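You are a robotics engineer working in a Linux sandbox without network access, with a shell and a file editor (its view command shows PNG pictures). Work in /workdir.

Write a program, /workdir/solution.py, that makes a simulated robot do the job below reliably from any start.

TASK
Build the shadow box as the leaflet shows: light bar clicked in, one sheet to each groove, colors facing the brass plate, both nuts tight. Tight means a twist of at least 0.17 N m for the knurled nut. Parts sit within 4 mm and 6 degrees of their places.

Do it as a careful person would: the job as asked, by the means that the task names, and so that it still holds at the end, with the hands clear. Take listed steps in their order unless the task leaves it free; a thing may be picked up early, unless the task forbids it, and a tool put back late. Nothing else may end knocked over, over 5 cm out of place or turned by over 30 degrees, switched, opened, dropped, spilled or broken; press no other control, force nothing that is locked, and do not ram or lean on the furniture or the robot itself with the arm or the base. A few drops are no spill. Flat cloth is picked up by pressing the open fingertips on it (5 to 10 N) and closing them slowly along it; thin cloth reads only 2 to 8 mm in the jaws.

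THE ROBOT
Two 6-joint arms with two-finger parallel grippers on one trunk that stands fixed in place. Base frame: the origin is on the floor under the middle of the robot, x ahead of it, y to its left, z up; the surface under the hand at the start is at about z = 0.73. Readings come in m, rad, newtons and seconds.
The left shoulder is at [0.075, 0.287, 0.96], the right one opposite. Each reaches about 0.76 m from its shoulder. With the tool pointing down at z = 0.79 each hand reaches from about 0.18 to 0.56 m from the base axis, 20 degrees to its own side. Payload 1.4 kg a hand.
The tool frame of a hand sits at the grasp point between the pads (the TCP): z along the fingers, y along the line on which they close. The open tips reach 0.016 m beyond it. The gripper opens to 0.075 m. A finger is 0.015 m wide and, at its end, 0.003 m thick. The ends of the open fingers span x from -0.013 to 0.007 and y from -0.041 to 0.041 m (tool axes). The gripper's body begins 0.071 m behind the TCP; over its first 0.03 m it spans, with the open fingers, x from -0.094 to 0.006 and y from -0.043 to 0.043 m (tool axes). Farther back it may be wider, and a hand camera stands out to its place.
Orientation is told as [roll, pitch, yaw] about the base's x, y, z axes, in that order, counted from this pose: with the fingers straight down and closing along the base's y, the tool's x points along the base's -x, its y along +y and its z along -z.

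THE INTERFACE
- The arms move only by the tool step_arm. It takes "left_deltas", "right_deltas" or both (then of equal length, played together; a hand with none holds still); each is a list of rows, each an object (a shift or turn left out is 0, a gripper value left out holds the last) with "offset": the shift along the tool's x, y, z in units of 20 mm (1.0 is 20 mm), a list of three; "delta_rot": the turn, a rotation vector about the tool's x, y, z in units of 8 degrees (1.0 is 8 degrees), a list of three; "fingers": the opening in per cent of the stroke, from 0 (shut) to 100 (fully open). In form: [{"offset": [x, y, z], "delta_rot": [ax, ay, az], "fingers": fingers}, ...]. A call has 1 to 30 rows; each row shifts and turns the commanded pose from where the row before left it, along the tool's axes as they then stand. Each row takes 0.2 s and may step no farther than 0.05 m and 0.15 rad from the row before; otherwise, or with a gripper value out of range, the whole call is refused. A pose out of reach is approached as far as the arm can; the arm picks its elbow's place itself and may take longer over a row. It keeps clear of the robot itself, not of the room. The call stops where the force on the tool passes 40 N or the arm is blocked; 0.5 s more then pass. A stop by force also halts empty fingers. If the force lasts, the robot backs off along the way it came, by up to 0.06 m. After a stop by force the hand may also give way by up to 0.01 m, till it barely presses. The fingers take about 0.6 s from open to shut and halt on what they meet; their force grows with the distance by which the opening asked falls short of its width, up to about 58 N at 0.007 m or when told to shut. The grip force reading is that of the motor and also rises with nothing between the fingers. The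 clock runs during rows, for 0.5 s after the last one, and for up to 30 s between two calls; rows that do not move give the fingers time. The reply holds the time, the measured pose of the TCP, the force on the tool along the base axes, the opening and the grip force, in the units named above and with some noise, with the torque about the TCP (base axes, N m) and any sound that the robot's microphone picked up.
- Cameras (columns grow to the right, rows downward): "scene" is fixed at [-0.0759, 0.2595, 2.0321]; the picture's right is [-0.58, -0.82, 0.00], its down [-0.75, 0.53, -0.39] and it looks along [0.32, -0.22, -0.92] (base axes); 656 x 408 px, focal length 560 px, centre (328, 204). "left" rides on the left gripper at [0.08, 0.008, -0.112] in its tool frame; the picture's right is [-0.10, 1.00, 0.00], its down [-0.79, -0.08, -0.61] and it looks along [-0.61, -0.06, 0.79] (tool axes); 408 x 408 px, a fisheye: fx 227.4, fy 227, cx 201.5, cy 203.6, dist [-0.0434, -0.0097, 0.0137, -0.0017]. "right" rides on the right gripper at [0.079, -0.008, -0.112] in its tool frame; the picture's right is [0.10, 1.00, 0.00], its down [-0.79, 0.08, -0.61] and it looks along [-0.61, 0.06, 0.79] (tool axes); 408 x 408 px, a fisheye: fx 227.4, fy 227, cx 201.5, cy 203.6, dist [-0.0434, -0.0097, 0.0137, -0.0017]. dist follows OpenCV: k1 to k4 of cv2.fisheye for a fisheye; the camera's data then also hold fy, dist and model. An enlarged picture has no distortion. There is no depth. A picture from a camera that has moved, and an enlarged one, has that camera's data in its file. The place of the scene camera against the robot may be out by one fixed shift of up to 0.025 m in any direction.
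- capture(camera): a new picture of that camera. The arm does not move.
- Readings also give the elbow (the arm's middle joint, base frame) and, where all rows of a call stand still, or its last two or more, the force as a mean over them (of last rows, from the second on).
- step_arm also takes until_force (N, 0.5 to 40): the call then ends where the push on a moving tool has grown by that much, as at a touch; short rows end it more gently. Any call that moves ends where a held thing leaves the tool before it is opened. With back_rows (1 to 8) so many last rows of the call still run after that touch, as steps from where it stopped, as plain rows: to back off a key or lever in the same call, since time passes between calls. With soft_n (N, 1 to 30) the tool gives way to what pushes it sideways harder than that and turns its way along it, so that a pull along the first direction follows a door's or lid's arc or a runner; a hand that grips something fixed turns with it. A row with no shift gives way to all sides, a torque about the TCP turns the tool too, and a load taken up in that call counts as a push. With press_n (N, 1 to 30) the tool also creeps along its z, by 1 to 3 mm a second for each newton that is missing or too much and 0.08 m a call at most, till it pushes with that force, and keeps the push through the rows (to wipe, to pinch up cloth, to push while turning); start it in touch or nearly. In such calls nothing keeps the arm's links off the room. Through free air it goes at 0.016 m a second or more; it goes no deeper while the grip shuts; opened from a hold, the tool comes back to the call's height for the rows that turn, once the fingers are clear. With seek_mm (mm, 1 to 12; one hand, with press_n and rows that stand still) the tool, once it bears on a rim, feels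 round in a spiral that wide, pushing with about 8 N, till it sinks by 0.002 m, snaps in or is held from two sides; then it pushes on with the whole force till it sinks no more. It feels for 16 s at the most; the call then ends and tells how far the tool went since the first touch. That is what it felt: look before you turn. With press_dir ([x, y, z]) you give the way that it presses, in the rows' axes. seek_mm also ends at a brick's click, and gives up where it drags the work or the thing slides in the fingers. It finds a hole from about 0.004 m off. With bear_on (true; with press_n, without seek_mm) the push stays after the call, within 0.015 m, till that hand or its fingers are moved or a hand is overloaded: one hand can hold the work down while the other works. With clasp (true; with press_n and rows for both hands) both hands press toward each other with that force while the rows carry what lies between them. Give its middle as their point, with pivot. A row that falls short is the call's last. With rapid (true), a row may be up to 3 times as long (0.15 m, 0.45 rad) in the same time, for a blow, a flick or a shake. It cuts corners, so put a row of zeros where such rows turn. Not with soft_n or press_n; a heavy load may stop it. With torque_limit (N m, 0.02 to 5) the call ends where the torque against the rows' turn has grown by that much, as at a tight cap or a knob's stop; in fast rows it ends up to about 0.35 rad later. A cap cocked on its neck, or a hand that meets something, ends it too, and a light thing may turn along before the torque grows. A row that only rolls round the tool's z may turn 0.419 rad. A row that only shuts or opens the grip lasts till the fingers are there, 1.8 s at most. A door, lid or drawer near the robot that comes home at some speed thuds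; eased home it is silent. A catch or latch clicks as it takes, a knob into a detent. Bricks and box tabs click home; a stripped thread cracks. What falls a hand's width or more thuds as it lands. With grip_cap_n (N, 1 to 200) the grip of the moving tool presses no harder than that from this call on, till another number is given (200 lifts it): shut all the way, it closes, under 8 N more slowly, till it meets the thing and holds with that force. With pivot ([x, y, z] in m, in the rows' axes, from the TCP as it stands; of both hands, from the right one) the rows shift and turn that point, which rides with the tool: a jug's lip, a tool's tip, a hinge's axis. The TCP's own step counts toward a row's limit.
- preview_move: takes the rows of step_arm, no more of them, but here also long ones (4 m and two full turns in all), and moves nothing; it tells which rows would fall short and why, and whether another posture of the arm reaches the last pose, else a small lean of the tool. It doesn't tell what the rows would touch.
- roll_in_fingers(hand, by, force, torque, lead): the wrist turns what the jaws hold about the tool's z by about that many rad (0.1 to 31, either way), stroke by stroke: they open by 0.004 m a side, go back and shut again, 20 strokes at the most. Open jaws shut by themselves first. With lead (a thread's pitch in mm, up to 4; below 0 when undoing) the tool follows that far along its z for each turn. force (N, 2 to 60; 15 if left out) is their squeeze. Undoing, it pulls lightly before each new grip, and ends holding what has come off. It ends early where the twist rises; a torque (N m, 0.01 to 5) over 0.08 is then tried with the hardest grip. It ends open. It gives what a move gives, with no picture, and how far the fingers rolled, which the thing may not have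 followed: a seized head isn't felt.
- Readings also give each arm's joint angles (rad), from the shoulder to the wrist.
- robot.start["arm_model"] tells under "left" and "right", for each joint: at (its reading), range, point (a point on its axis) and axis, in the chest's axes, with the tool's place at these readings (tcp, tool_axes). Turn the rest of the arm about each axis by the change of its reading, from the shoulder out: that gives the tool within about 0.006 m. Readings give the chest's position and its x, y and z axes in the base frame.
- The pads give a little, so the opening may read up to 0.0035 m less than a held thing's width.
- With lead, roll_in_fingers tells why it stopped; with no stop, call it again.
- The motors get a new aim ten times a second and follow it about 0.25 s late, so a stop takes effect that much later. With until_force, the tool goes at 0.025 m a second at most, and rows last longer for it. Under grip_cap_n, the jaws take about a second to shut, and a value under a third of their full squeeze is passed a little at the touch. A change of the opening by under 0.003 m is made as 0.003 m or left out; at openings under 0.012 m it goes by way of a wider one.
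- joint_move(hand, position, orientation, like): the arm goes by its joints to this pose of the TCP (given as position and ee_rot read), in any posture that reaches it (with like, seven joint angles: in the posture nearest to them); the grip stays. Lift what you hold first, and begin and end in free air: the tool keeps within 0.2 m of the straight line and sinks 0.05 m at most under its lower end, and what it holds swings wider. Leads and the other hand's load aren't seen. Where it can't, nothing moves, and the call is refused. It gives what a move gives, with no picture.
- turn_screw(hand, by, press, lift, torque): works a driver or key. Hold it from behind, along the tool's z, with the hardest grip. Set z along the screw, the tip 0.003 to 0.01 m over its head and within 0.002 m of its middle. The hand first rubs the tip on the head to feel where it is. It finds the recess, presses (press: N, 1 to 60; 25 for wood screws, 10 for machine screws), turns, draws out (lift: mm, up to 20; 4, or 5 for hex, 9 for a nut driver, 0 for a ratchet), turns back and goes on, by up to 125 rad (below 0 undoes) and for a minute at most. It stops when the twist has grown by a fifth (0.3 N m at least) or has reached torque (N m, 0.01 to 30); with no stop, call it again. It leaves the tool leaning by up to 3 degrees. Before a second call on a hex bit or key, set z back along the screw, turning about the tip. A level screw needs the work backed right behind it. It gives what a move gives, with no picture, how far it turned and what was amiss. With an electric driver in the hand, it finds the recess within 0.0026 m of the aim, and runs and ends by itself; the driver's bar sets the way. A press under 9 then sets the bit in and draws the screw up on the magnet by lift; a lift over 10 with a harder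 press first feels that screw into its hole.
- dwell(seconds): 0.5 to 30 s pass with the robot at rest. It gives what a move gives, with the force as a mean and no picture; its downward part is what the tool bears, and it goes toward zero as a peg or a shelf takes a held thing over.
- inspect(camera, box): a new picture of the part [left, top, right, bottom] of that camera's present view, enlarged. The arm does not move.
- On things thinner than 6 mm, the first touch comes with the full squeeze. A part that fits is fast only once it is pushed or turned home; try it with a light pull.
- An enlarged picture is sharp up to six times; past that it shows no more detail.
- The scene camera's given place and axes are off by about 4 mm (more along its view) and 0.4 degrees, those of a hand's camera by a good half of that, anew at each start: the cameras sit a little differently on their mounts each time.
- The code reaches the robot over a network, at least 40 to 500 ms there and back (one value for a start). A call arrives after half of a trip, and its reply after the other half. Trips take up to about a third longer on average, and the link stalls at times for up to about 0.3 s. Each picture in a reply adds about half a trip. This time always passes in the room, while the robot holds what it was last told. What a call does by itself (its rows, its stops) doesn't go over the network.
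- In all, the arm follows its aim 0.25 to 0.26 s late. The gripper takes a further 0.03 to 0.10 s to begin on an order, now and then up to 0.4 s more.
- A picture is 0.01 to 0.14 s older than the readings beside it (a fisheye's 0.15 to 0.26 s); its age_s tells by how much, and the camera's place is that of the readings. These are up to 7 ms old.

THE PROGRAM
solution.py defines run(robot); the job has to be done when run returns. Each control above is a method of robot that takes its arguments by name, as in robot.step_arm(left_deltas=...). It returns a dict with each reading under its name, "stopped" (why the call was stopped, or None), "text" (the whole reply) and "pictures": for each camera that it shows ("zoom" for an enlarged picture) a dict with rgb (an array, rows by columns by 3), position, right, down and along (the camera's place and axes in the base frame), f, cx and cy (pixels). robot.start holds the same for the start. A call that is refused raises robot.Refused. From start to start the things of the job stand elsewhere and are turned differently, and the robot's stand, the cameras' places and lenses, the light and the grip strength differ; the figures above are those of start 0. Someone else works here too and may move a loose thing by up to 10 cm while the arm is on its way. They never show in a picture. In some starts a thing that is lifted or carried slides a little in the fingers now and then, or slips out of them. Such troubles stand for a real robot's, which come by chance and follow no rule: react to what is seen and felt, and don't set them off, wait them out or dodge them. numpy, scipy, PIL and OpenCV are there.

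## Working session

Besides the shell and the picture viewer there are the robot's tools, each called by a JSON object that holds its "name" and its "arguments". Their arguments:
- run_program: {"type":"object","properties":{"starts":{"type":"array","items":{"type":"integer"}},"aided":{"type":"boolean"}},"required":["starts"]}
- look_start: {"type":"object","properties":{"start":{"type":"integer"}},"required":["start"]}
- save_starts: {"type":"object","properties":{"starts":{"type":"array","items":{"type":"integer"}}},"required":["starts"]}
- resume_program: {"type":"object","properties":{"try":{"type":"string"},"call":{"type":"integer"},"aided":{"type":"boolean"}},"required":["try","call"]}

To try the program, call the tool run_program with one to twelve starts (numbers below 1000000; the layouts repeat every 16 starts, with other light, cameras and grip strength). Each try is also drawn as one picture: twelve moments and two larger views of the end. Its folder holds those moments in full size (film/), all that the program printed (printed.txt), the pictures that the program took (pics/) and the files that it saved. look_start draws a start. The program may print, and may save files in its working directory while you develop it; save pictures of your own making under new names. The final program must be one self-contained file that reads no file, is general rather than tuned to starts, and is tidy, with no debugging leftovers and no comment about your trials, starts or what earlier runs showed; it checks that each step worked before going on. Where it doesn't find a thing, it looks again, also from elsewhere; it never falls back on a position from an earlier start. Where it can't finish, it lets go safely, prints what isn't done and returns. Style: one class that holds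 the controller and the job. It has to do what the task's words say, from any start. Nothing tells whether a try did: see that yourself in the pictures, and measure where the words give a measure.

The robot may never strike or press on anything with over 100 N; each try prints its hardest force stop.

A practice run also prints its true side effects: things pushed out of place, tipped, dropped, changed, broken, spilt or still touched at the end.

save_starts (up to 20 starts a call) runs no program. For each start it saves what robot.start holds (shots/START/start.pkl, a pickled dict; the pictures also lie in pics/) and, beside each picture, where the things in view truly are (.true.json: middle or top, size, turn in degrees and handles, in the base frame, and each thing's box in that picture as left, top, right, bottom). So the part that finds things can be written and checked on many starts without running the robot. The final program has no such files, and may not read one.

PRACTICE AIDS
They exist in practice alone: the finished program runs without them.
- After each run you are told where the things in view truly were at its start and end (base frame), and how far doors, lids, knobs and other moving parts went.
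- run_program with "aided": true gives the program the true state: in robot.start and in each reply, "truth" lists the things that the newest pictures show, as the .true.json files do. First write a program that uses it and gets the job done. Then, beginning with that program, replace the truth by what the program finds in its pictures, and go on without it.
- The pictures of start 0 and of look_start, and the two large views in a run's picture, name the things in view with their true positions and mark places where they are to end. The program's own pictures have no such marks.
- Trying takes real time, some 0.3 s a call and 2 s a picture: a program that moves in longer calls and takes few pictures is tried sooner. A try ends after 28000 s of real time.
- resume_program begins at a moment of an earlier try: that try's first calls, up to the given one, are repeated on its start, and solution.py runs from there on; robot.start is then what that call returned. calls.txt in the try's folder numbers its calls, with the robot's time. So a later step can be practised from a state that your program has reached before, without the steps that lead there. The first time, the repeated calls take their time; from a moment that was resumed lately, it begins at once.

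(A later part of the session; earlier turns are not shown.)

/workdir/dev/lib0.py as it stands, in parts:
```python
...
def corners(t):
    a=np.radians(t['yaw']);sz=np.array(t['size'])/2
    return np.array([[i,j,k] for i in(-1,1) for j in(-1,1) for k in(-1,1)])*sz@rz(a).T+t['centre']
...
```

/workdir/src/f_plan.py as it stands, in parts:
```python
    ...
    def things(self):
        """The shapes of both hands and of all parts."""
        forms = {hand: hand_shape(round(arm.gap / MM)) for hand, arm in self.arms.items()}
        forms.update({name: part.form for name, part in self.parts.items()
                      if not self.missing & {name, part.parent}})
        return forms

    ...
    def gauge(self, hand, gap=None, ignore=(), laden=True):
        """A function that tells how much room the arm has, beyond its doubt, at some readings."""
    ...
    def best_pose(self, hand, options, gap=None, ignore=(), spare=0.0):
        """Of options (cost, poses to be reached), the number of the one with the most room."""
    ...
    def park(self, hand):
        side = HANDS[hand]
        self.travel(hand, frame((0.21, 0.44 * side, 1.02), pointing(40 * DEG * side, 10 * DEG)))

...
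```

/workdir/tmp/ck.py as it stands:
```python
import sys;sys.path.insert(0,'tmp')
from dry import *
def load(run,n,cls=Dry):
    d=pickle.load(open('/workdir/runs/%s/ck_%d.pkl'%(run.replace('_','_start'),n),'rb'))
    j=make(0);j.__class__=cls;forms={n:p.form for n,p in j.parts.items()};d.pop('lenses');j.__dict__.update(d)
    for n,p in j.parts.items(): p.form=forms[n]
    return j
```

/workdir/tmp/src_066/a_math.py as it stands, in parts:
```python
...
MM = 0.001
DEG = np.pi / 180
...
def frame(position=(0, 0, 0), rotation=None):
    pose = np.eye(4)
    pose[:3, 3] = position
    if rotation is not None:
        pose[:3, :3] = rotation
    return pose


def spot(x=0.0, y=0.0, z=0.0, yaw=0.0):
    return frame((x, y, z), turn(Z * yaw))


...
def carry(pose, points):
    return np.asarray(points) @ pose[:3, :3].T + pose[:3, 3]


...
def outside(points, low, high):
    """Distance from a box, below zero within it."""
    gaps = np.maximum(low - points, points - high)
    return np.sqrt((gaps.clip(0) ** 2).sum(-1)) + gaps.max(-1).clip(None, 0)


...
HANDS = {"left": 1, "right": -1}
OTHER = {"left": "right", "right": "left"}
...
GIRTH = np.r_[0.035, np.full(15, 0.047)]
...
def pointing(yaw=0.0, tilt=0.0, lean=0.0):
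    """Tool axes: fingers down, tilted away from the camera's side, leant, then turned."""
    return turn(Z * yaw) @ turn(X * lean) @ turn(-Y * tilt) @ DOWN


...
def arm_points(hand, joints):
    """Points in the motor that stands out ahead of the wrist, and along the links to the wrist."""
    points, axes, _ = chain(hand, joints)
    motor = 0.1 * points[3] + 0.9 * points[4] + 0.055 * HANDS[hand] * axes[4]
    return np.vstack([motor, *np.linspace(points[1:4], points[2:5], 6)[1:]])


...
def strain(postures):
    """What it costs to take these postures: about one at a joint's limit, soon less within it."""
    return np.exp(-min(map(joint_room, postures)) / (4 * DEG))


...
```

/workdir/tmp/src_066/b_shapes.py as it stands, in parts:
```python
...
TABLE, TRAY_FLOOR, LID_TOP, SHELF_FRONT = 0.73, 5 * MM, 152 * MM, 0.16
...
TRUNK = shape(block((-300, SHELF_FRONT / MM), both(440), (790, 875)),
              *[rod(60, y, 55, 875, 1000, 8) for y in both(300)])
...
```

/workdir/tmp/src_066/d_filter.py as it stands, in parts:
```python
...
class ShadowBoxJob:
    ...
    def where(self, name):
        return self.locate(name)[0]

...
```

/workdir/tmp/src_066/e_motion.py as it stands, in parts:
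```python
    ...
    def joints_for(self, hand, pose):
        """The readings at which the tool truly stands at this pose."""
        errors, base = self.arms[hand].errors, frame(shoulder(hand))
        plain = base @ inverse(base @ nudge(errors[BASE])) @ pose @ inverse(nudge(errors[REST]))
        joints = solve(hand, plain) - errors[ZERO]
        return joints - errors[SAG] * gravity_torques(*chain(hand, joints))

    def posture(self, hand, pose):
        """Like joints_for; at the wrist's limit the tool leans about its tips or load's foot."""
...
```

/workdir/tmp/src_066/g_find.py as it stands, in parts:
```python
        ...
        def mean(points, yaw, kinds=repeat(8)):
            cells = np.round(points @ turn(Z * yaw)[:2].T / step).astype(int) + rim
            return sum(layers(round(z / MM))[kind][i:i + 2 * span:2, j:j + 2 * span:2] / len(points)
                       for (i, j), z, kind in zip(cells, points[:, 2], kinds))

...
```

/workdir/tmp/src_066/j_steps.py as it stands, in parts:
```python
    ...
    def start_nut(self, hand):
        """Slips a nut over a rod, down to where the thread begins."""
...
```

```bash
cd /workdir && ls src && wc -l src/*.py && grep -n "def meet" -A70 src/h_hold.py
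```

```text
a_math.py
b_shapes.py
c_vision.py
d_filter.py
e_motion.py
f_plan.py
g_find.py
h_hold.py
i_seat.py
j_steps.py
k_main.py
   216 src/a_math.py
   190 src/b_shapes.py
   166 src/c_vision.py
   368 src/d_filter.py
   131 src/e_motion.py
   152 src/f_plan.py
   267 src/g_find.py
   272 src/h_hold.py
   122 src/i_seat.py
   211 src/j_steps.py
    81 src/k_main.py
  2176 total
141:    def meet(self, giver, name, grasp):
142-        """Holds a part out so that the other hand has room to take it by a grasp."""
143-        taker, hold, options = OTHER[giver], self.parts[name].pose, []
144-        centre = carry(hold, self.parts[name].form.corners.mean(0))
145-        for axes in Rotation.random(3000, self.rng).as_matrix():
146-            tool = frame((0.38, 0, 1.02), axes) @ frame(-centre)
147-            other = tool @ hold @ grasp
148-            inward = HANDS[giver] * (tool - other)[1, 2] + (tool + other)[2, 2]
149-            if inward < 0:
150-                postures = [self.joints_for(taker, other @ spot(z=z)) for z in (0, -0.075)]
151-                arms = (arm_points(giver, self.joints_for(giver, tool)),
152-                        arm_points(taker, postures[0]))
153-                wrists = np.vstack([links[-1] for links in arms])
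154-                crowding = np.exp(max(0.17 - cdist(*arms).min(), 0.18 - wrists[:, 0].min()) / 0.015)
155-                options.append((inward / 2 + 3 * strain(postures) + crowding,
156-                                [tool, tool @ spot(z=-0.04)]))
157-        self.park(taker)
158-        self.travel(giver, options[self.best_pose(giver, options)[0]][1][0])
159-
160-    def pass_on(self, name, proper, gap):
161-        """Hands a part over to the other hand, which takes it by one of its proper grasps."""
162-        def hindrance(option):
163-            poses = [part.pose @ option[1] @ spot(z=z) for z in (0, -0.04, -0.075)]
164-            room = min(room_between(*hands, pose) for pose in poses)
165-            eye = carry(poses[-1], self.arms[taker].mount[:3, 3])
166-            hidden = screened(hands[0], carry(part.pose, part.form.skin), eye).mean()
167-            return option[0] + np.exp(1 - room / (5 * MM)) + 3 * hidden
168-
169-        part = self.parts[name]
170-        giver, taker = part.parent, OTHER[part.parent]
171-        hands = self.things()[giver], hand_shape(round(gap / MM))
172-        grasp = min(proper[taker], key=hindrance)[1]
173-        self.meet(giver, name, grasp)
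174-        self.take_hold(taker, name, grasp, gap, start=0.075)
175-        self.take_over(taker, name, grasp)
176-        self.toppled.remove(name)
177-        self.grip(giver, self.arms[giver].gap + 0.014)
178-        self.glide(giver, self.where(giver) @ spot(z=-0.04))
179-        self.park_both()
180-
181-    # ------------------------------------------------------------ sliding things over the table
182-
183-    def haul(self, hand, poses):
184-        """Moves against friction in short legs, each led by the level force that the last took."""
185-        arm, last = self.arms[hand], self.where(hand)
186-        for pose in [*poses, poses[-1]]:
187-            count = int(np.linalg.norm((pose - last)[:3, 3]) / 0.022) + 1
188-            for k in range(count):
189-                give = (screws(hand, arm.joints) / STIFFNESS).T
190-                load = np.linalg.lstsq(give, arm.wish - arm.joints, rcond=1e-3)[0]
191-                lead = (give @ (load * (1, 1, 0, 1, 1, 1))).clip(-0.15, 0.15)
192-                goal = self.joints_for(hand, lifted(between(last, pose, (k + 1) / count), MM))
193-                self.play(hand, np.linspace(arm.wish, goal + 0.8 * lead, 4)[1:], free=False)
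194-            last = pose
195-
196-    def drag(self, hand, name, grasp, poses):
197-        """Pinches a wall of a thing and slides the thing through these poses."""
198-        gap = self.parts[name].form.width + 5.5 * MM
199-        self.take_hold(hand, name, grasp, gap)
200-        self.attach(name, hand, spread(1, 1, 1, 1, 1, 1))
201-        try:
202-            self.haul(hand, [pose @ grasp for pose in poses])
203-        finally:
204-            pose = self.where(name)
205-            self.put(name, spot(*pose[:2, 3], TABLE, heading(pose)), spread(5, 5, yaw=4))
206-            self.relax(hand)
207-            self.grip(hand, gap)
208-        self.rise(hand, 0.035)
209-        if not self.look(hand, name):
210-            raise Setback(f"the {name} has not come along", name)
211-
```

```bash
cd /workdir && cat tmp/t20.py && cat src/k_main.py && cat dev/build.sh && cat tmp/dry.py | head -60
```

```text
import sys;sys.path.insert(0,'/workdir/tmp')
from ck import *
class E(Dry):
    def take_hold(self,hand,name,grasp,gap,way=Z,start=.035):
        self.arms[hand].gap=gap
        pose=frame(start*self.where(name)[:3,:3]@way)@self.where(name)@grasp
        q=self.posture(hand,pose);o=OTHER[hand]
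        names=list(self.things())
        print('all %.0f'%(self.gauge(hand)(q)/MM),'no giver hand %.0f'%(self.gauge(hand,ignore=[o])(q)/MM),'no things %.0f'%(self.gauge(hand,ignore=names)(q)/MM),'only giver %.0f'%(self.gauge(hand,ignore=[n for n in names if n!=o])(q)/MM),'room %.0f'%(joint_room(q)/DEG))
        raise KeyError
for k in range(8):
    j=load(sys.argv[1],int(sys.argv[2]),E);j.stage='x';j.out=[];j.rng=np.random.default_rng(k)
    t=time.time()
    try: j.start_nut('right')
    except KeyError: pass

    # ------------------------------------------------------------ the whole job

    def steps(self):
        return [("find the parts", self.survey),
                ("turn the plinth", self.face_plinth),
                ("click in the light bar", self.fit_bar),
                ("set in the right side", partial(self.fit_side, "right")),
                ("set in the left side", partial(self.fit_side, "left")),
                ("tell the sheets apart", self.sort_trays),
                *[(f"slide in the {name}", partial(self.fit_sheet, name)) for name in SHEETS],
                ("put on the lid", self.fit_lid),
                ("start the right nut", partial(self.start_nut, "right")),
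                ("run down the right nut", partial(self.screw, "right", 2 * MM)),
                ("start the left nut", partial(self.start_nut, "left")),
                ("tighten the nuts", self.tighten_nuts),
                ("put the trays back", self.return_trays)]

    def recover(self, lost):
        """Draws the hands clear after a setback, and notes what has to be looked for again."""
        for hand in HANDS:
            self.relax(hand)
            for name in self.load(hand):
                if not self.holds(hand, name):
                    self.attach(name, None, spread())
                    lost += (name,)
            with suppress(Setback):
                self.come_clear(hand)
        for name in lost:
            parent = self.parts[name].parent
            if parent in BASES:
                self.missing.add(parent)
            if parent is None or (parent in BASES and "plinth" not in lost
                                  and name in (*LOOSE, *SHEETS, *self.strayed)):
                self.missing.add(name)
            if name not in BASES:
                self.strayed.add(name)

    def attempt(self, step):
        """Tries a step a few times, and tells if it has worked.

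        A setback may have shifted the trays, so they are looked for again before the next step.
        """
        lost = None
        for count in range(5):
            try:
                if count:
                    self.recover(lost)
                step()
                self.missing.update(TRAYS.values() if count else ())
                return True
            except Setback as setback:
                print(f"Setback: {setback}.")
                lost = setback.lost
        return False

    def give_up(self, hand):
        """Sets a load down where it was taken from, and moves the hand out of the way."""
        for name in self.load(hand):
            origin = self.parts[name].origin @ inverse(self.parts[name].pose)
            with suppress(Setback):
                self.travel(hand, lifted(origin, 0.04))
                self.glide(hand, origin, pace=4 * MM, free=False)
            self.attach(name, None, spread())
        self.grip(hand, self.arms[hand].gap + 0.012)
        self.stand_back(hand)

    def run(self):
        steps = self.steps()
        while steps and self.attempt(steps[0][1]):
            steps.pop(0)
        if steps:
            for hand in HANDS:
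                self.give_up(hand)
            print("Not done: " + ", ".join(title for title, _ in steps) + ".")
        else:
            print("The shadow box is built.")


def run(robot):
    ShadowBoxJob(robot).run()
#!/bin/bash
# usage: dev/build.sh 'python line or file' [run_startN call] -> solution.py
cd /workdir; cat src/[a-y]_*.py | sed 's/evidence=-np.inf)/evidence=-np.inf, count=0, surprise=0.0)/; s/^\( *\)\(fit.evidence = .*\)/\1\2; fit.count, fit.surprise, fit.marks = len(misses), np.linalg.norm(white), marks/' | cat - dev/dbg.py dev/devjob.py > solution.py
if [ -f "$1" ]; then cat "$1" >> solution.py; else echo "$1" >> solution.py; fi
if [ -n "$2" ]; then python3 -c "
import base64,zlib,glob
f=glob.glob('runs/$2/ck_$3.pkl')[0]
print('CK=%r'%base64.b64encode(zlib.compress(open(f,'rb').read())).decode())" >> solution.py; fi
python3 -m py_compile solution.py && echo built
import sys;sys.path.insert(0,'tmp')
from feas import *
import traceback
class Dry(ShadowBoxJob):
    target='moon'
    def play(self,hand,path,free=True,**k):
        a=self.arms[hand];room=min(map(joint_room,path[1:] or path)) if isinstance(path,list) else min(map(joint_room,path))
        if room<.02: self.out.append('!room %s %s %.0f j%d'%(self.stage,hand,room/DEG,1+np.argmin(np.min([np.minimum(q-JOINT_LOW,JOINT_HIGH-q) for q in path],0))))
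        if self.stage in('plinth','sheets apart','trays back','light bar') and not k.get('x'):
            w=min(np.min([outside(carry(inverse(self.where(n)),arm_points(hand,q)[0]),f.boxes[:,0],f.boxes[:,1]).min() for n,f in self.things().items() if n not in HANDS]) for q in (path[-1],path[len(path)//2]))
            if w<.045:self.out.append('!motor %s %.0f'%(self.stage,w/MM))
        self.rows+=len(path);self.calls+=1
        a.joints=a.wish=np.clip(path[-1],JOINT_LOW,JOINT_HIGH);self.reply=dict(text='');self.clicked=True
    def grip(self,hand,gap,**k):
        self.calls+=1
        self.arms[hand].gap=gap if gap else self.parts[self.target].form.width-.001
        return self.arms[hand].gap
    def press(self,hand,name,*a): super().press(hand,name,*a);return .006*('nut' in name)
    def either_way(self,*a): pass
    def adopt(self,*a): pass
    def sight_nut(self,*a): pass
    def holds(self,*a): return True
    def take_hold(self,hand,name,grasp,gap,*a,**k):
        self.target=name;super().take_hold(hand,name,grasp,gap,*a,**k)
        c=self.gauge(hand,gap,ignore=[name])(self.arms[hand].joints)
        if c<.001 and name!='left nut':self.out.append('!tight %s %.1f'%(name,c/MM))
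        if V and 'tray' in name: self.out.append('%s at %s'%(name,np.round(grasp[:2,3]/MM)))
    def let_go(self,hand,name,place,gap,*a):
        c=self.gauge(hand,gap,laden=False)(self.arms[hand].joints)
        if c<.000 and name!='left nut':self.out.append('!tight release %s %.1f'%(name,c/MM))
        super().let_go(hand,name,place,gap,*a)
    def stroke(self,hand,name,yaws,*a):
        self.target=name;super().stroke(hand,name,yaws,*a);self.parts[name].pose=lifted(self.parts[name].pose,-.005)
        if (yaws[0]-yaws[-1])/DEG<130:self.out.append('sweep %.0f'%((yaws[0]-yaws[-1])/DEG))
        return 0,a[0]
    def look(self,*a,**k): self.pics+=1;return True
    def survey(self): [self.hover(h,self.where('plinth')[:3,3]) for h in HANDS];self.park_both();self.find_front(self.nearer_hand('plinth'),'plinth')
    def sort_sheets(self,hand): self.watch(hand, np.vstack([carry(self.where(name), SHEET_BORDER) for name in RACKED[hand]]), fan(0,45))
    def watch(self,hand,points,yaw):
        t=time.time();r=super().watch(hand,points,yaw);p=self.where(hand);e=self.camera(hand)[0][:3,3]
        d=points.mean(0)-e
        if V or not r:self.out.append('%s'%self.stage[:4]+(' %.0f/%.0f/%.0f/%.1f'%(np.arctan2(d[1],d[0])/DEG,np.arcsin(-unit(d)[2])/DEG,100*np.linalg.norm(d),self.in_sight(points,e,hand).mean()) if r else ' none'))
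        return r
V='-v' in sys.argv
def make(s):
    j=world(s%16);j.__class__=Dry;j.out=[];j.rows=j.calls=j.pics=0;j.stage=''
    j.toppled={n for n in j.parts if j.where(n)[2,2]<.9}
    if s>=16:
        r=np.random.default_rng(s)
        for a in j.arms.values():a.errors[:18]=r.normal(size=18)*ARM_SPREAD[:18]*.8
    return j
if __name__=='__main__':
  for s in [int(a) for a in sys.argv[1:] if a[0]!='-']:
    j=make(s);t=time.time()
    for title,f in j.steps():
        j.stage=title.split(' the ')[-1]
        try:f()
        except Setback as e:
            j.out.append('FAIL %s: %s @%s'%(j.stage,e,[l.name for l in traceback.extract_tb(e.__traceback__)][1:-1]));break
    print('%d: rows %d %.0fs'%(s,j.rows,time.time()-t),*dict.fromkeys(j.out),sep=' | ',flush=True)
```

```bash
cd /workdir && cat src/f_plan.py && awk 'length>100{print FILENAME": "FNR": "length}' src/*.py
```

```text
    # ------------------------------------------------------------ keeping clear

    def things(self):
        """The shapes of both hands and of all parts."""
        forms = {hand: hand_shape(round(arm.gap / MM)) for hand, arm in self.arms.items()}
        forms.update({name: part.form for name, part in self.parts.items()
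                      if not self.missing & {name, part.parent}})
        return forms

    def load(self, bearer):
        """The parts that a hand or a part is known to bear."""
        return [name for name, part in self.parts.items()
                if part.parent == bearer and name not in self.missing]

    def gauge(self, hand, gap=None, ignore=(), laden=True):
        """A function that tells how much room the arm has, beyond its doubt, at some readings."""
        other, load = OTHER[hand], self.load(hand)
        links = arm_points(other, self.arms[other].joints)
        fixed = [*self.furniture, *zip(links - GIRTH[:, None], links + GIRTH[:, None])]
        if self.missing & set(BASES):
            fixed.append([(0, -2, 0), (2, 2, TABLE + 0.18)])
        world = [(np.eye(4), np.array(fixed))]
        for name, form in self.things().items():
            if name not in (hand, *load, *ignore):
                growth = np.array([[-0.02], [0.02]]) * (name == other)
                world.append((inverse(self.where(name)), form.boxes + growth))
        body = [hand_shape(round((self.arms[hand].gap if gap is None else gap) / MM)).skin]
        body += [carry(self.parts[name].pose, self.parts[name].form.skin) for name in load if laden]
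        body = np.vstack(body)
        margins = np.r_[0.5 * MM + 0.04 * np.linalg.norm(body - TIP, axis=1), GIRTH]

        def clearance(joints):
            tool = self.true_tool(hand, joints)[0]
            points = np.vstack([carry(tool, body), arm_points(hand, joints)])
            upper_arm = np.linspace(shoulder(hand) - 0.04 * Z, chain(hand, joints)[0][2], 6)
            least = min(0.03, cdist(points[:len(body):5], upper_arm).min() - 0.063)
            for back, boxes in world:
                own = carry(back, points)
                near = outside(own, boxes[:, 0].min(0), boxes[:, 1].max(0)) < margins + least
                if near.any():
                    gaps = outside(own[near, None], boxes[:, 0], boxes[:, 1]).min(1)
                    least = min(least, (gaps - margins[near]).min())
            return least
        return clearance

    def best_pose(self, hand, options, gap=None, ignore=(), spare=0.0):
        """Of options (cost, poses to be reached), the number of the one with the most room."""
        clearance = self.gauge(hand, gap, ignore, laden=False)
        postures = [[self.joints_for(hand, pose) for pose in poses] for _, poses in options]
        costs = [cost + strain(joints) for (cost, _), joints in zip(options, postures)]
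        best, least = None, np.inf
        for number in np.argsort(costs):
            cost = costs[number]
            for joints in postures[number]:
                if cost < least:
                    cost += np.exp((spare - clearance(joints)) / (2 * MM))
            if cost < least:
                best, least = number, cost
        return best, least

    def route(self, hand, goal):
        """Postures that lead to the goal through free air, from a lazily checked road map."""
        start, clearance = self.arms[hand].joints, self.gauge(hand)
        ends = [(chain(hand, joints)[2], clearance(joints)) for joints in (start, goal)]

        def free(joints):
            tool = chain(hand, joints)[2]
            needs = [room + 0.15 * np.linalg.norm(tool[:3, 3] - pose[:3, 3]) for pose, room in ends]
            return clearance(joints) > min(12 * MM, *needs) - 1.5 * MM

        nodes, checked = [start, goal], {}
        for count in (0, 20, 60, 200):
            for share in self.rng.uniform(-0.4, 1.4, count).clip(0, 1):
                pose = chain(hand, start + share * (goal - start))[2]
                pose[:3, 3] += Z * self.rng.uniform(0, 0.16)
                pose[:3, 3] += self.rng.normal(size=3) * self.rng.uniform(0, 0.08)
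                joints = solve(hand, pose).clip(JOINT_LOW + 0.05, JOINT_HIGH - 0.05)
                if free(joints):
                    nodes.append(joints)
            lengths = np.linalg.norm(np.array(nodes)[:, None] - nodes, axis=2) + 0.05
            for _ in range(3 * count + 1):
                for (a, b), passable in checked.items():
                    lengths[a, b] *= passable
                before = dijkstra(lengths, indices=1, return_predecessors=True)[1]
                if before[0] < 0:
                    break
                way = [0]
                while way[-1] != 1:
                    way.append(before[way[-1]])
                for a, b in zip(way, way[1:]):
                    if (a, b) not in checked:
                        steps = np.linspace(nodes[a], nodes[b], int(lengths[a, b] / 0.035) + 2)
                        checked[a, b] = checked[b, a] = all(map(free, self.rng.permutation(steps)))
                    if not checked[a, b]:
                        break
                else:
                    return [nodes[k] for k in way[1:]]
        raise Setback(f"the {hand} arm finds no free way")

    def come_clear(self, hand):
        """Draws a hand that is in among things straight up, as far as it needs and reaches."""
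        clearance, start = self.gauge(hand), self.where(hand)
        for height in np.arange(0, 0.16, 0.01):
            joints = self.posture(hand, lifted(start, height))
            if clearance(joints) > 0 or joint_room(joints) < 0.03:
                break
        if height > 0:
            self.glide(hand, lifted(start, height))

    def travel(self, hand, pose):
        goal = self.posture(hand, pose).clip(JOINT_LOW + 0.02, JOINT_HIGH - 0.02)
        if self.gauge(hand)(goal) < -0.02:
            raise Setback(f"something is in the {hand} arm's way")
        if abs(goal - self.arms[hand].joints).max() > 0.03:
            self.come_clear(hand)
            self.swing(hand, *self.route(hand, goal))

    def park(self, hand):
        side = HANDS[hand]
        self.travel(hand, frame((0.21, 0.44 * side, 1.02), pointing(40 * DEG * side, 10 * DEG)))

    def stand_back(self, hand):
        with suppress(Setback):
            self.park(hand)

    def park_both(self):
        for hand in HANDS:
            self.park(hand)

    def watch(self, hand, points, yaws):
        """Sets a free hand's camera to see some points, facing one of these ways if it can."""
        arm, options = self.arms[hand], []
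        self.grip(hand, 0.075)
        tilts, distances = (0, 15, 30, 45), (0.23, 0.29, 0.36)
        for (rank, yaw), tilt, distance in product(enumerate(yaws), tilts, distances):
            target = arm.mount[:3, 3] + distance * turn(-Y * 22 * DEG) @ Z
            pose = frame(points.mean(0), pointing(yaw * DEG, tilt * DEG)) @ frame(-target)
            if self.reaches(hand, pose, 0):
                eye = carry(pose, arm.mount[:3, 3])
                hidden = np.mean(screened(TRUNK, points, eye) | ~self.in_sight(points, eye, hand))
                options.append((5 * hidden + 0.1 * rank + 4 * distance - tilt / 100, [pose]))
        for _ in range(min(4, len(options))):
            number, cost = self.best_pose(hand, options, spare=0.012)
            if cost > 8:
                break
            pose = options.pop(number)[1][0]
            with suppress(Setback):
                self.travel(hand, pose)
            if np.linalg.norm(twist_of(inverse(self.where(hand)) @ pose)) < 0.12:
                return True
        return False
src/d_filter.py: 255: 101
```

```bash
cd /workdir && cat > tmp/t21.py <<'E'
import sys;sys.path.insert(0,'/workdir/tmp')
from ck import *
class E(Dry):
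    def take_hold(self,hand,name,grasp,gap,way=Z,start=.035):
        self.arms[hand].gap=gap
        pose=frame(start*self.where(name)[:3,:3]@way)@self.where(name)@grasp
        q=self.posture(hand,pose);o=OTHER[hand]
        names=list(self.things())
        a=self.gauge(hand)(q)/MM
        b=self.gauge(hand,ignore=names)(q)/MM
        keep=self.arms[o].joints; f=self.furniture; self.furniture=[]
        c=self.gauge(hand,ignore=names)(q)/MM
        self.furniture=f;self.arms[o].joints=self.joints_for(o,frame((0.21, 0.44 * HANDS[o], 1.02), pointing(40 * DEG * HANDS[o], 10 * DEG)))
        d=self.gauge(hand,ignore=names)(q)/MM
        print('all %.0f nothings %.0f nofurn %.0f noarm %.0f'%(a,b,c,d), time.time()-t)
        raise KeyError
for k in range(8):
    j=load(sys.argv[1],int(sys.argv[2]),E);j.stage='x';j.out=[];j.rng=np.random.default_rng(k)
    t=time.time()
    try: j.start_nut('right')
    except KeyError: pass
E
dev/build.sh '' && python3 tmp/t21.py 069_100 545; sed -n 250,258p src/d_filter.py; grep -n "furniture\|^TRUNK\|^GIRTH" src/*.py
```

```text
built
all 22 nothings 30 nofurn 30 noarm 30 5.96188759803772
all -20 nothings -20 nofurn 30 noarm -20 6.018290042877197
all -23 nothings -23 nofurn 30 noarm -23 6.169003486633301
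all -22 nothings -22 nofurn 30 noarm -22 6.257345914840698
all -17 nothings -17 nofurn 30 noarm -17 6.236851215362549
all -25 nothings -25 nofurn 30 noarm -25 6.206648826599121
all -24 nothings -24 nofurn 30 noarm -24 6.097221612930298
all -24 nothings -24 nofurn 30 noarm -24 5.939316034317017
            marks.tones[mine] = marks.tone[mine] * np.sign(outward)
            marks.scales[mine] = np.linalg.norm(pull, axis=1)
            marks.slopes[mine] = np.c_[pull, np.cross(points, pull)] @ (slopes - camera_slopes)

    def shows_face(self, hand, name):
        """Tells if a part is a sheet that has strayed, and if a camera sees it from a broad side."""
        eye = carry(inverse(self.where(name)), self.camera(hand)[0][:3, 3])
        return name in self.strayed & SHEETS.keys() and abs(unit(eye)[1]) > 0.35

src/a_math.py:117:GIRTH = np.r_[0.035, np.full(15, 0.047)]
src/b_shapes.py:184:TRUNK = shape(block((-300, SHELF_FRONT / MM), both(440), (790, 875)),
src/d_filter.py:42:        self.furniture = list(FURNITURE)
src/f_plan.py:20:        fixed = [*self.furniture, *zip(links - GIRTH[:, None], links + GIRTH[:, None])]
src/g_find.py:243:        self.furniture += [box + (x, y, 0) for box in LEAFLET]
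```

```bash
cd /workdir && sed -n 180,190p src/b_shapes.py && sed -n 108,125p src/a_math.py && cat > tmp/t22.py <<'E'
import sys;sys.path.insert(0,'/workdir/tmp')
from ck import *
class E(Dry):
    def take_hold(self,hand,name,grasp,gap,way=Z,start=.035):
        self.arms[hand].gap=gap
        pose=frame(start*self.where(name)[:3,:3]@way)@self.where(name)@grasp
        q=self.posture(hand,pose);o=OTHER[hand]
        f=np.array(self.furniture)
        g=outside(arm_points(hand,q)[:,None],f[:,0],f[:,1])-GIRTH[:,None]
        k=np.unravel_index(g.argmin(),g.shape);print(k,g.min(),arm_points(hand,q)[k[0]],f[k[1]].round(3).tolist())
        raise KeyError
for k in range(1,3):
    j=load(sys.argv[1],int(sys.argv[2]),E);j.stage='x';j.out=[];j.rng=np.random.default_rng(k)
    try: j.start_nut('right')
    except KeyError: pass
E
python3 tmp/t22.py 069_100 545
```

```text
LOOSE = {"lid": LID, "light bar": BAR, "right nut": NUT, "left nut": NUT}
PAPER_TRAY, WOOD_TRAY = tray_shape(PAPER_RACKS, SIDE_RACKS), tray_shape(WOOD_RACKS)
TABLE, TRAY_FLOOR, LID_TOP, SHELF_FRONT = 0.73, 5 * MM, 152 * MM, 0.16
# The shelf that the arms stand on, and their shoulders.
TRUNK = shape(block((-300, SHELF_FRONT / MM), both(440), (790, 875)),
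              *[rod(60, y, 55, 875, 1000, 8) for y in both(300)])
# Boxes to keep clear of: the table, the shelf, the robot's back and its chest.
FURNITURE = [[(-1, -2, 0), (2, 2, TABLE)], TRUNK.boxes[0],
             [(-0.3, -0.2, 0), (0.02, 0.2, 2)], [(-0.3, -0.12, 0), (0.07, 0.12, 2)]]
# The leaning leaflet as a flight of steps, measured from midway between the trays.
LEAFLET = np.array([[(0.225 + 0.035 * k, -0.33, 0), (0.5, 0.3, 0.8 + 0.067 * k)] for k in range(4)])
TIP = np.array([0.0, 0.0, 0.016])
DOWN = np.diag([-1.0, 1.0, -1.0])
SHOULDER = np.array([0.06, 0.3, 0.96])
SHOULDER_OUT, UPPER_ARM, WRIST = 0.02, 0.264, 0.074
FOREARM, ELBOW_BEND = np.hypot(0.245, 0.06), np.arctan2(0.06, 0.245)
TCP_FROM_WRIST = np.array([0.044, 0.0, 0.1663])
JOINT_LOW = np.array([-2.583, -1.536, ELBOW_BEND + 0.15, -1.536, 0.035, -2.059])
JOINT_HIGH = np.array([3.019, 2.059, 3.054, 1.536, 3.107, 2.059])
# How far the arm reaches out round each of arm_points.
GIRTH = np.r_[0.035, np.full(15, 0.047)]
LINK_MASS = np.array([1.2, 1.0, 0.4, 0.4, 0.7])
STIFFNESS = np.array([80, 80, 80, 10, 10, 10])
FRICTION = np.array([0.004, 0.0005, 0.002, 0.0065, 0.007, 0.006])
FRICTION_PER_TORQUE = np.array([0, 0.0017, 0.0017, 0, 0, 0])


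def pointing(yaw=0.0, tilt=0.0, lean=0.0):
    """Tool axes: fingers down, tilted away from the camera's side, leant, then turned."""
(np.int64(11), np.int64(3)) -0.019531031638195237 [0.1  0.12 1.11] [[-0.3, -0.12, 0.0], [0.07, 0.12, 2.0]]
(np.int64(8), np.int64(3)) -0.022683044423019806 [0.09 0.12 1.16] [[-0.3, -0.12, 0.0], [0.07, 0.12, 2.0]]
```

```bash
cd /workdir && python3 - <<'E'
p='src/h_hold.py';s=open(p).read()
old=s[s.index("                arms = (arm_points(giver, self.joints_for(giver, tool)),"):s.index("                options.append((inward / 2")]
new='''                arms = (arm_points(giver, self.joints_for(giver, tool)),
                        *[arm_points(taker, joints) for joints in postures])
                wrists = np.vstack([links[-1] for links in arms[:2]])
                shortfalls = (0.17 - cdist(*arms[:2]).min(), 0.18 - wrists[:, 0].min(),
                              0.06 - outside(np.vstack(arms), *np.array(CHEST)).min())
                crowding = np.exp(max(shortfalls) / 0.015)
'''
open(p,'w').write(s.replace(old,new))
p='src/b_shapes.py';s=open(p).read()
old=s[s.index("# Boxes to keep clear of"):s.index("# The leaning leaflet")]
new='''# Boxes to keep clear of: the robot's chest, and with it the table, the shelf and the robot's back.
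CHEST = [(-0.3, -0.12, 0), (0.07, 0.12, 2)]
FURNITURE = [CHEST, [(-1, -2, 0), (2, 2, TABLE)], TRUNK.boxes[0], [(-0.3, -0.2, 0), (0.02, 0.2, 2)]]
'''
open(p,'w').write(s.replace(old,new))
p='src/d_filter.py';s=open(p).read()
s=s.replace('"""Tells if a part is a sheet that has strayed, and if a camera sees it from a broad side."""','"""Tells if a part is a sheet that has strayed and that a camera sees from a broad side."""')
open(p,'w').write(s)
E
awk 'length>100{print FILENAME": "FNR": "length}' src/*.py; grep -n "FURNITURE" src/*.py; dev/build.sh '' && python3 tmp/t21.py 069_100 545; grep -n "Refused" src/*.py
```

```text
src/b_shapes.py:188:FURNITURE = [CHEST, [(-1, -2, 0), (2, 2, TABLE)], TRUNK.boxes[0], [(-0.3, -0.2, 0), (0.02, 0.2, 2)]]
src/d_filter.py:42:        self.furniture = list(FURNITURE)
built
all 22 nothings 30 nofurn 30 noarm 30 6.16886305809021
all 22 nothings 30 nofurn 30 noarm 30 6.389428377151489
all -23 nothings -23 nofurn 30 noarm -23 6.338087558746338
all 22 nothings 30 nofurn 30 noarm 30 6.464855432510376
all 22 nothings 30 nofurn 30 noarm 30 6.539940118789673
all 22 nothings 30 nofurn 30 noarm 30 6.365420818328857
all 23 nothings 30 nofurn 30 noarm 30 6.344226360321045Traceback (most recent call last):
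  File "/workdir/tmp/t21.py", line 20, in <module>
    try: j.start_nut('right')
         ~~~~~~~~~~~^^^^^^^^^
  File "<string>", line 1998, in start_nut
  File "<string>", line 1916, in take_to
  File "<string>", line 1564, in take
  File "<string>", line 1605, in set_right
  File "<string>", line 1665, in pass_on
  File "<string>", line 1650, in meet
  File "<string>", line 1183, in travel
  File "<string>", line 961, in posture
off.Setback: the right arm does not reach there
```

```bash
cd /workdir && cat > tmp/t23.py <<'E'
import sys;sys.path.insert(0,'/workdir/tmp')
from ck import *
class E(Dry):
    def meet(self, giver, name, grasp):
      for mode in (0,1):
        taker, hold, options = OTHER[giver], self.parts[name].pose, []
        centre = carry(hold, self.parts[name].form.corners.mean(0))
        info=[]
        for axes in Rotation.random(3000, self.rng).as_matrix():
            at=np.array((0.38, 0, 1.02))+mode*self.rng.uniform(-1,1,3)*(0.03,0.08,0.03)
            tool = frame(at, axes) @ frame(-centre)
            other = tool @ hold @ grasp
            inward = HANDS[giver] * (tool - other)[1, 2] + (tool + other)[2, 2]
            if inward < 0:
                postures = [self.joints_for(taker, other @ spot(z=z)) for z in (0, -0.075)]
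                arms = (arm_points(giver, self.joints_for(giver, tool)),
                        *[arm_points(taker, joints) for joints in postures])
                wrists = np.vstack([links[-1] for links in arms[:2]])
                shortfalls = (0.17 - cdist(*arms[:2]).min(), 0.18 - wrists[:, 0].min(),
                              0.06 - outside(np.vstack(arms), *np.array(CHEST)).min())
                crowding = np.exp(max(shortfalls) / 0.015)
                options.append((inward / 2 + 3 * strain(postures) + crowding,
                                [tool, tool @ spot(z=-0.04)]))
                info.append((at,np.array(shortfalls),strain(postures),strain([self.joints_for(giver,p) for p in options[-1][1]])))
        self.park(taker)
        n,c=self.best_pose(giver, options)
        print(mode,'cost %.2f'%c,info[n][0].round(3),info[n][1].round(3),'strain %.2f %.2f'%info[n][2:],end=' | ')
      print();raise KeyError
for k in range(6):
    j=load(sys.argv[1],int(sys.argv[2]),E);j.stage='x';j.out=[];j.rng=np.random.default_rng(k)
    try: j.start_nut('right')
    except KeyError: pass
E
python3 tmp/t23.py 069_100 545; grep -n "def strain" -A8 src/*.py
```

```text
0 cost -0.06 [0.38 0.   1.02] [-0.07 -0.14 -0.06] strain 0.29 0.17 | 1 cost 0.07 [0.38 0.07 1.02] [-0.08 -0.14 -0.08] strain 0.27 0.36 | 
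0 cost 0.41 [0.38 0.   1.02] [-0.07 -0.14 -0.06] strain 0.43 0.23 | 1 cost 2.87 [0.4  0.01 1.03] [-0.09 -0.04 -0.  ] strain 0.03 2.82 | 
0 cost 6.64 [0.38 0.   1.02] [-0.05 -0.01  0.03] strain 0.00 0.13 | 1 cost 2.03 [ 0.41 -0.07  1.01] [-0.1  -0.05 -0.  ] strain 0.02 1.99 | 
0 cost 0.22 [0.38 0.   1.02] [-0.08 -0.12 -0.06] strain 0.22 0.65 | 1 cost 2.47 [ 0.36 -0.01  0.99] [-0.09 -0.05 -0.06] strain 0.81 1.28 | 
0 cost 0.16 [0.38 0.   1.02] [-0.08 -0.13 -0.06] strain 0.30 0.37 | 1 cost 1.81 [ 0.41 -0.03  1.05] [-0.11 -0.04  0.01] strain 0.04 1.01 | 
0 cost 2.59 [0.38 0.   1.02] [-0.08 -0.1  -0.06] strain 0.04 3.58 | 1 cost 3.84 [ 0.36 -0.05  1.03] [-0.06 -0.02  0.02] strain 0.00 1.92 | 
src/a_math.py:190:def strain(postures):
src/a_math.py-191-    """What it costs to take these postures: about one at a joint's limit, soon less within it."""
src/a_math.py-192-    return np.exp(-min(map(joint_room, postures)) / (4 * DEG))
src/a_math.py-193-
src/a_math.py-194-
src/a_math.py-195-def gravity_torques(points, axes, tool):
src/a_math.py-196-    centres = np.array([(points[1] + points[2]) / 2, (points[2] + points[3]) / 2, points[4],
src/a_math.py-197-                        points[4], carry(tool, [-0.04, 0, -0.1])])
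src/a_math.py-198-    masses = 9.8 * LINK_MASS * (np.arange(1, 6) >= np.arange(6)[:, None])
```

```bash
cd /workdir && sed -i 's/Rotation.random(3000, self.rng)/Rotation.random(7000, self.rng)/' src/h_hold.py && dev/build.sh '' && (python3 tmp/t21.py 069_100 545 & python3 tmp/dry.py 4; wait) ; cat src/e_motion.py | sed -n 1,131p
```

```text
built
4: rows 3181 51s
all 22 nothings 30 nofurn 30 noarm 30 9.244927644729614
all 22 nothings 30 nofurn 30 noarm 30 9.170370101928711
all 23 nothings 30 nofurn 30 noarm 30 9.182421445846558
all 22 nothings 30 nofurn 30 noarm 30 9.177922248840332
all 22 nothings 30 nofurn 30 noarm 30 9.365625858306885
all 22 nothings 30 nofurn 30 noarm 30 9.302265644073486
all 22 nothings 30 nofurn 30 noarm 30 9.313422679901123
all -13 nothings -13 nofurn 30 noarm -13 9.06699514389038

    # ------------------------------------------------------------ moving

    def joints_for(self, hand, pose):
        """The readings at which the tool truly stands at this pose."""
        errors, base = self.arms[hand].errors, frame(shoulder(hand))
        plain = base @ inverse(base @ nudge(errors[BASE])) @ pose @ inverse(nudge(errors[REST]))
        joints = solve(hand, plain) - errors[ZERO]
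        return joints - errors[SAG] * gravity_torques(*chain(hand, joints))

    def posture(self, hand, pose):
        """Like joints_for; at the wrist's limit the tool leans about its tips or load's foot."""
        feet = [self.parts[name].pose[:3, 3] for name in self.load(hand)]
        pivot = carry(pose, [*feet, TIP][0])
        axis = unit(np.cross(pose[:3, 3] - shoulder(hand), Z))
        for lean in np.arange(0, 10, 0.2) * DEG:
            joints = self.joints_for(hand, swivel(pivot, axis * lean) @ pose)
            if joints[3] < JOINT_HIGH[3] - 0.035:
                break
        if joint_room(joints) < -0.1:
            raise Setback(f"the {hand} arm does not reach there")
        return joints

    def reaches(self, hand, pose, room):
        return joint_room(self.joints_for(hand, pose)) > room

    def first_reached(self, hand, poses, room):
        return next((pose for pose in poses if self.reaches(hand, pose, room)), poses[-1])

    def rows_to(self, hand, aim):
        arm = self.arms[hand]
        step = twist_of(inverse(arm.aim) @ aim)
        count = int(max(np.linalg.norm(step[:3]) / 0.049, np.linalg.norm(step[3:]) / 0.148)) + 1
        arm.aim = aim
        return [{"offset": list(turn(-step[3:] * k / count) @ step[:3] / count / 0.02),
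                 "delta_rot": list(step[3:] / count / (8 * DEG))} for k in range(count)]

    def play(self, hand, path, free=True, push=0 * Z, **limits):
        """Passes through joint readings, one a row, leading the soft joints by what they lag."""
        arm, rows = self.arms[hand], []
        start = arm.joints
        pushes = np.linspace(arm.push, push, min(len(path), 3) + 1)[1:]
        if free:
            arm.wish, arm.way = start, np.zeros(6)
        for count, joints in enumerate([*path, path[-1]]):
            arm.way, arm.wish = (arm.way + (joints - arm.wish) / 0.002).clip(-1, 1), joints
            arm.push = pushes[min(count, len(pushes) - 1)]
            give = screws(hand, joints)[:3].T @ arm.push / STIFFNESS
            aim = joints + lag_terms(hand, joints, arm.way, arm.anchor) @ arm.lag + give
            aim = aim.clip(JOINT_LOW - 0.05, JOINT_HIGH - 0.005)
            rows += self.rows_to(hand, chain(hand, aim)[2])
        for k in range(0, len(rows), 30):
            self.note(self.robot.step_arm(**{hand + "_deltas": rows[k:k + 30]}, **limits))
            if self.reply["stopped"] or "out of reach" in self.reply["text"]:
                self.lose_aim(hand)
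                reason = self.reply["stopped"] or "out of reach"
                raise Setback(f"the {hand} arm has stopped: {reason}")
        if free:
            if np.linalg.norm((chain(hand, arm.wish)[2] - arm.read)[:3, 3]) > 12 * MM:
                if np.linalg.norm(arm.force) > 8:
                    raise Setback(f"something holds the {hand} arm back")
                arm.trust += np.diag(LAG_SPREAD ** 2)
            self.learn_lag(hand, np.linalg.norm(arm.joints - start))

    def lose_aim(self, hand):
        """The robot has cut a move short, and aims the arm at about where it stands."""
        arm = self.arms[hand]
        self.stand(arm)
        self.unlearn(hand, OFFSET, 0.0, LAG_SPREAD[OFFSET] * np.repeat([2, 4], 3))
        if not self.reply["stopped"]:
            lag = lag_terms(hand, arm.joints, arm.way, arm.anchor) @ arm.lag
            arm.aim = chain(hand, arm.joints + lag)[2]

    @staticmethod
    def stand(arm):
        arm.aim, arm.anchor, arm.wish = arm.read, arm.read[:3, 3], arm.joints
        arm.way, arm.push = np.zeros(6), np.zeros(3)

    def unlearn(self, hand, terms, value, doubt):
        arm, terms = self.arms[hand], np.arange(len(LAG_SPREAD))[terms]
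        arm.lag[terms] = value
        arm.trust[terms] = arm.trust[:, terms] = 0
        arm.trust[terms, terms] = doubt ** 2

    def learn_lag(self, hand, way_gone):
        """Each joint that has just slid shows how far it lags."""
        arm = self.arms[hand]
        moved = np.eye(len(arm.lag))
        moved[OFFSET, OFFSET] = adjoint(frame(arm.anchor - arm.read[:3, 3]))
        arm.lag, arm.trust = moved @ arm.lag, moved @ arm.trust @ moved.T
        arm.anchor = arm.read[:3, 3]
        slid = abs(arm.way) == 1
        terms = lag_terms(hand, arm.joints, arm.way, arm.anchor)[slid]
        surprise = (solve(hand, arm.aim) - arm.joints)[slid] - terms @ arm.lag
        scatter = terms[:, OFFSET] * AIM_SCATTER
        arm.trust += np.diag(LAG_DRIFT ** 2) * (0.2 + min(way_gone / 0.3, 2))
        noise = scatter @ scatter.T + np.eye(slid.sum()) * 0.0012 ** 2
        expected = terms @ arm.trust @ terms.T + noise
        expected *= max(1, surprise @ np.linalg.solve(expected, surprise) / 15)
        gain = np.linalg.solve(expected, terms @ arm.trust).T
        arm.lag += gain @ surprise
        arm.trust -= gain @ terms @ arm.trust

    def glide(self, hand, *poses, pace=0.012, free=True, **options):
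        """Moves the tool along straight lines; in contact it goes on from its last aim."""
        arm, path = self.arms[hand], []
        last = self.true_tool(hand, arm.joints if free else arm.wish)[0]
        for pose in poses:
            step = twist_of(inverse(last) @ pose)
            length = max(np.linalg.norm(step[:3]), 0.25 * np.linalg.norm(step[3:]), 1e-6)
            shares = np.linspace(0, 1, int(length / pace) + 2)[1:]
            if free and pose is poses[-1]:
                easing = 1 - np.array([6, 3, 1.2, 0.3]) * MM / length
                shares = np.union1d(shares, easing[easing > 1 - shares[0]])
            path += [self.posture(hand, between(last, pose, share)) for share in shares]
            last = pose
        self.play(hand, path, free, **options)

    def swing(self, hand, *postures, pace=0.1):
        """Moves by the joints, starting and ending each leg gently."""
        path = [self.arms[hand].joints]
        for goal in postures:
            count = int(np.linalg.norm(goal - path[-1]) / pace) + 3
            speeds = np.minimum(np.minimum(np.arange(count) + 1, count - np.arange(count)), 3)
            path += list(path[-1] + np.outer(np.cumsum(speeds) / speeds.sum(), goal - path[-1]))
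        self.play(hand, path[1:])

    def grip(self, hand, gap, **options):
        rows = [{"fingers": float(np.clip(gap / 0.075 * 100, 0, 100))}]
        self.note(self.robot.step_arm(**{hand + "_deltas": rows}, **options))
        return self.arms[hand].gap
```

```bash
cd /workdir && cp -r src tmp/src_070 && cat src/[a-y]_*.py > solution.py && python3 -m py_compile solution.py && wc -l solution.py && sed -n 1,40p solution.py && grep -n "truth\|open(\|pickle\|debug\|TODO" solution.py
```

```text
2178 solution.py
"""Builds the shadow box with two arms and their hand cameras.

The arms' readings are several degrees off, so the program keeps a model of the scene: the
shape of every part, where it stands and how each arm errs. A Kalman filter fits that model
to the edges in each picture, and every move is aimed through it.
"""
from contextlib import suppress
from functools import lru_cache, partial
from itertools import chain as linked, product, repeat
from types import SimpleNamespace

import cv2
import numpy as np
from scipy.optimize import linear_sum_assignment
from scipy.sparse.csgraph import dijkstra
from scipy.spatial import ConvexHull
from scipy.spatial.distance import cdist
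from scipy.spatial.transform import Rotation

MM = 0.001
DEG = np.pi / 180
X, Y, Z = np.eye(3)
COMPASS = np.array([X, Y, -X, -Y])


# ---------------------------------------------------------------- rigid motions

def turn(vector):
    return cv2.Rodrigues(np.asarray(vector, float))[0]


def frame(position=(0, 0, 0), rotation=None):
    pose = np.eye(4)
    pose[:3, 3] = position
    if rotation is not None:
        pose[:3, :3] = rotation
    return pose


def spot(x=0.0, y=0.0, z=0.0, yaw=0.0):
```

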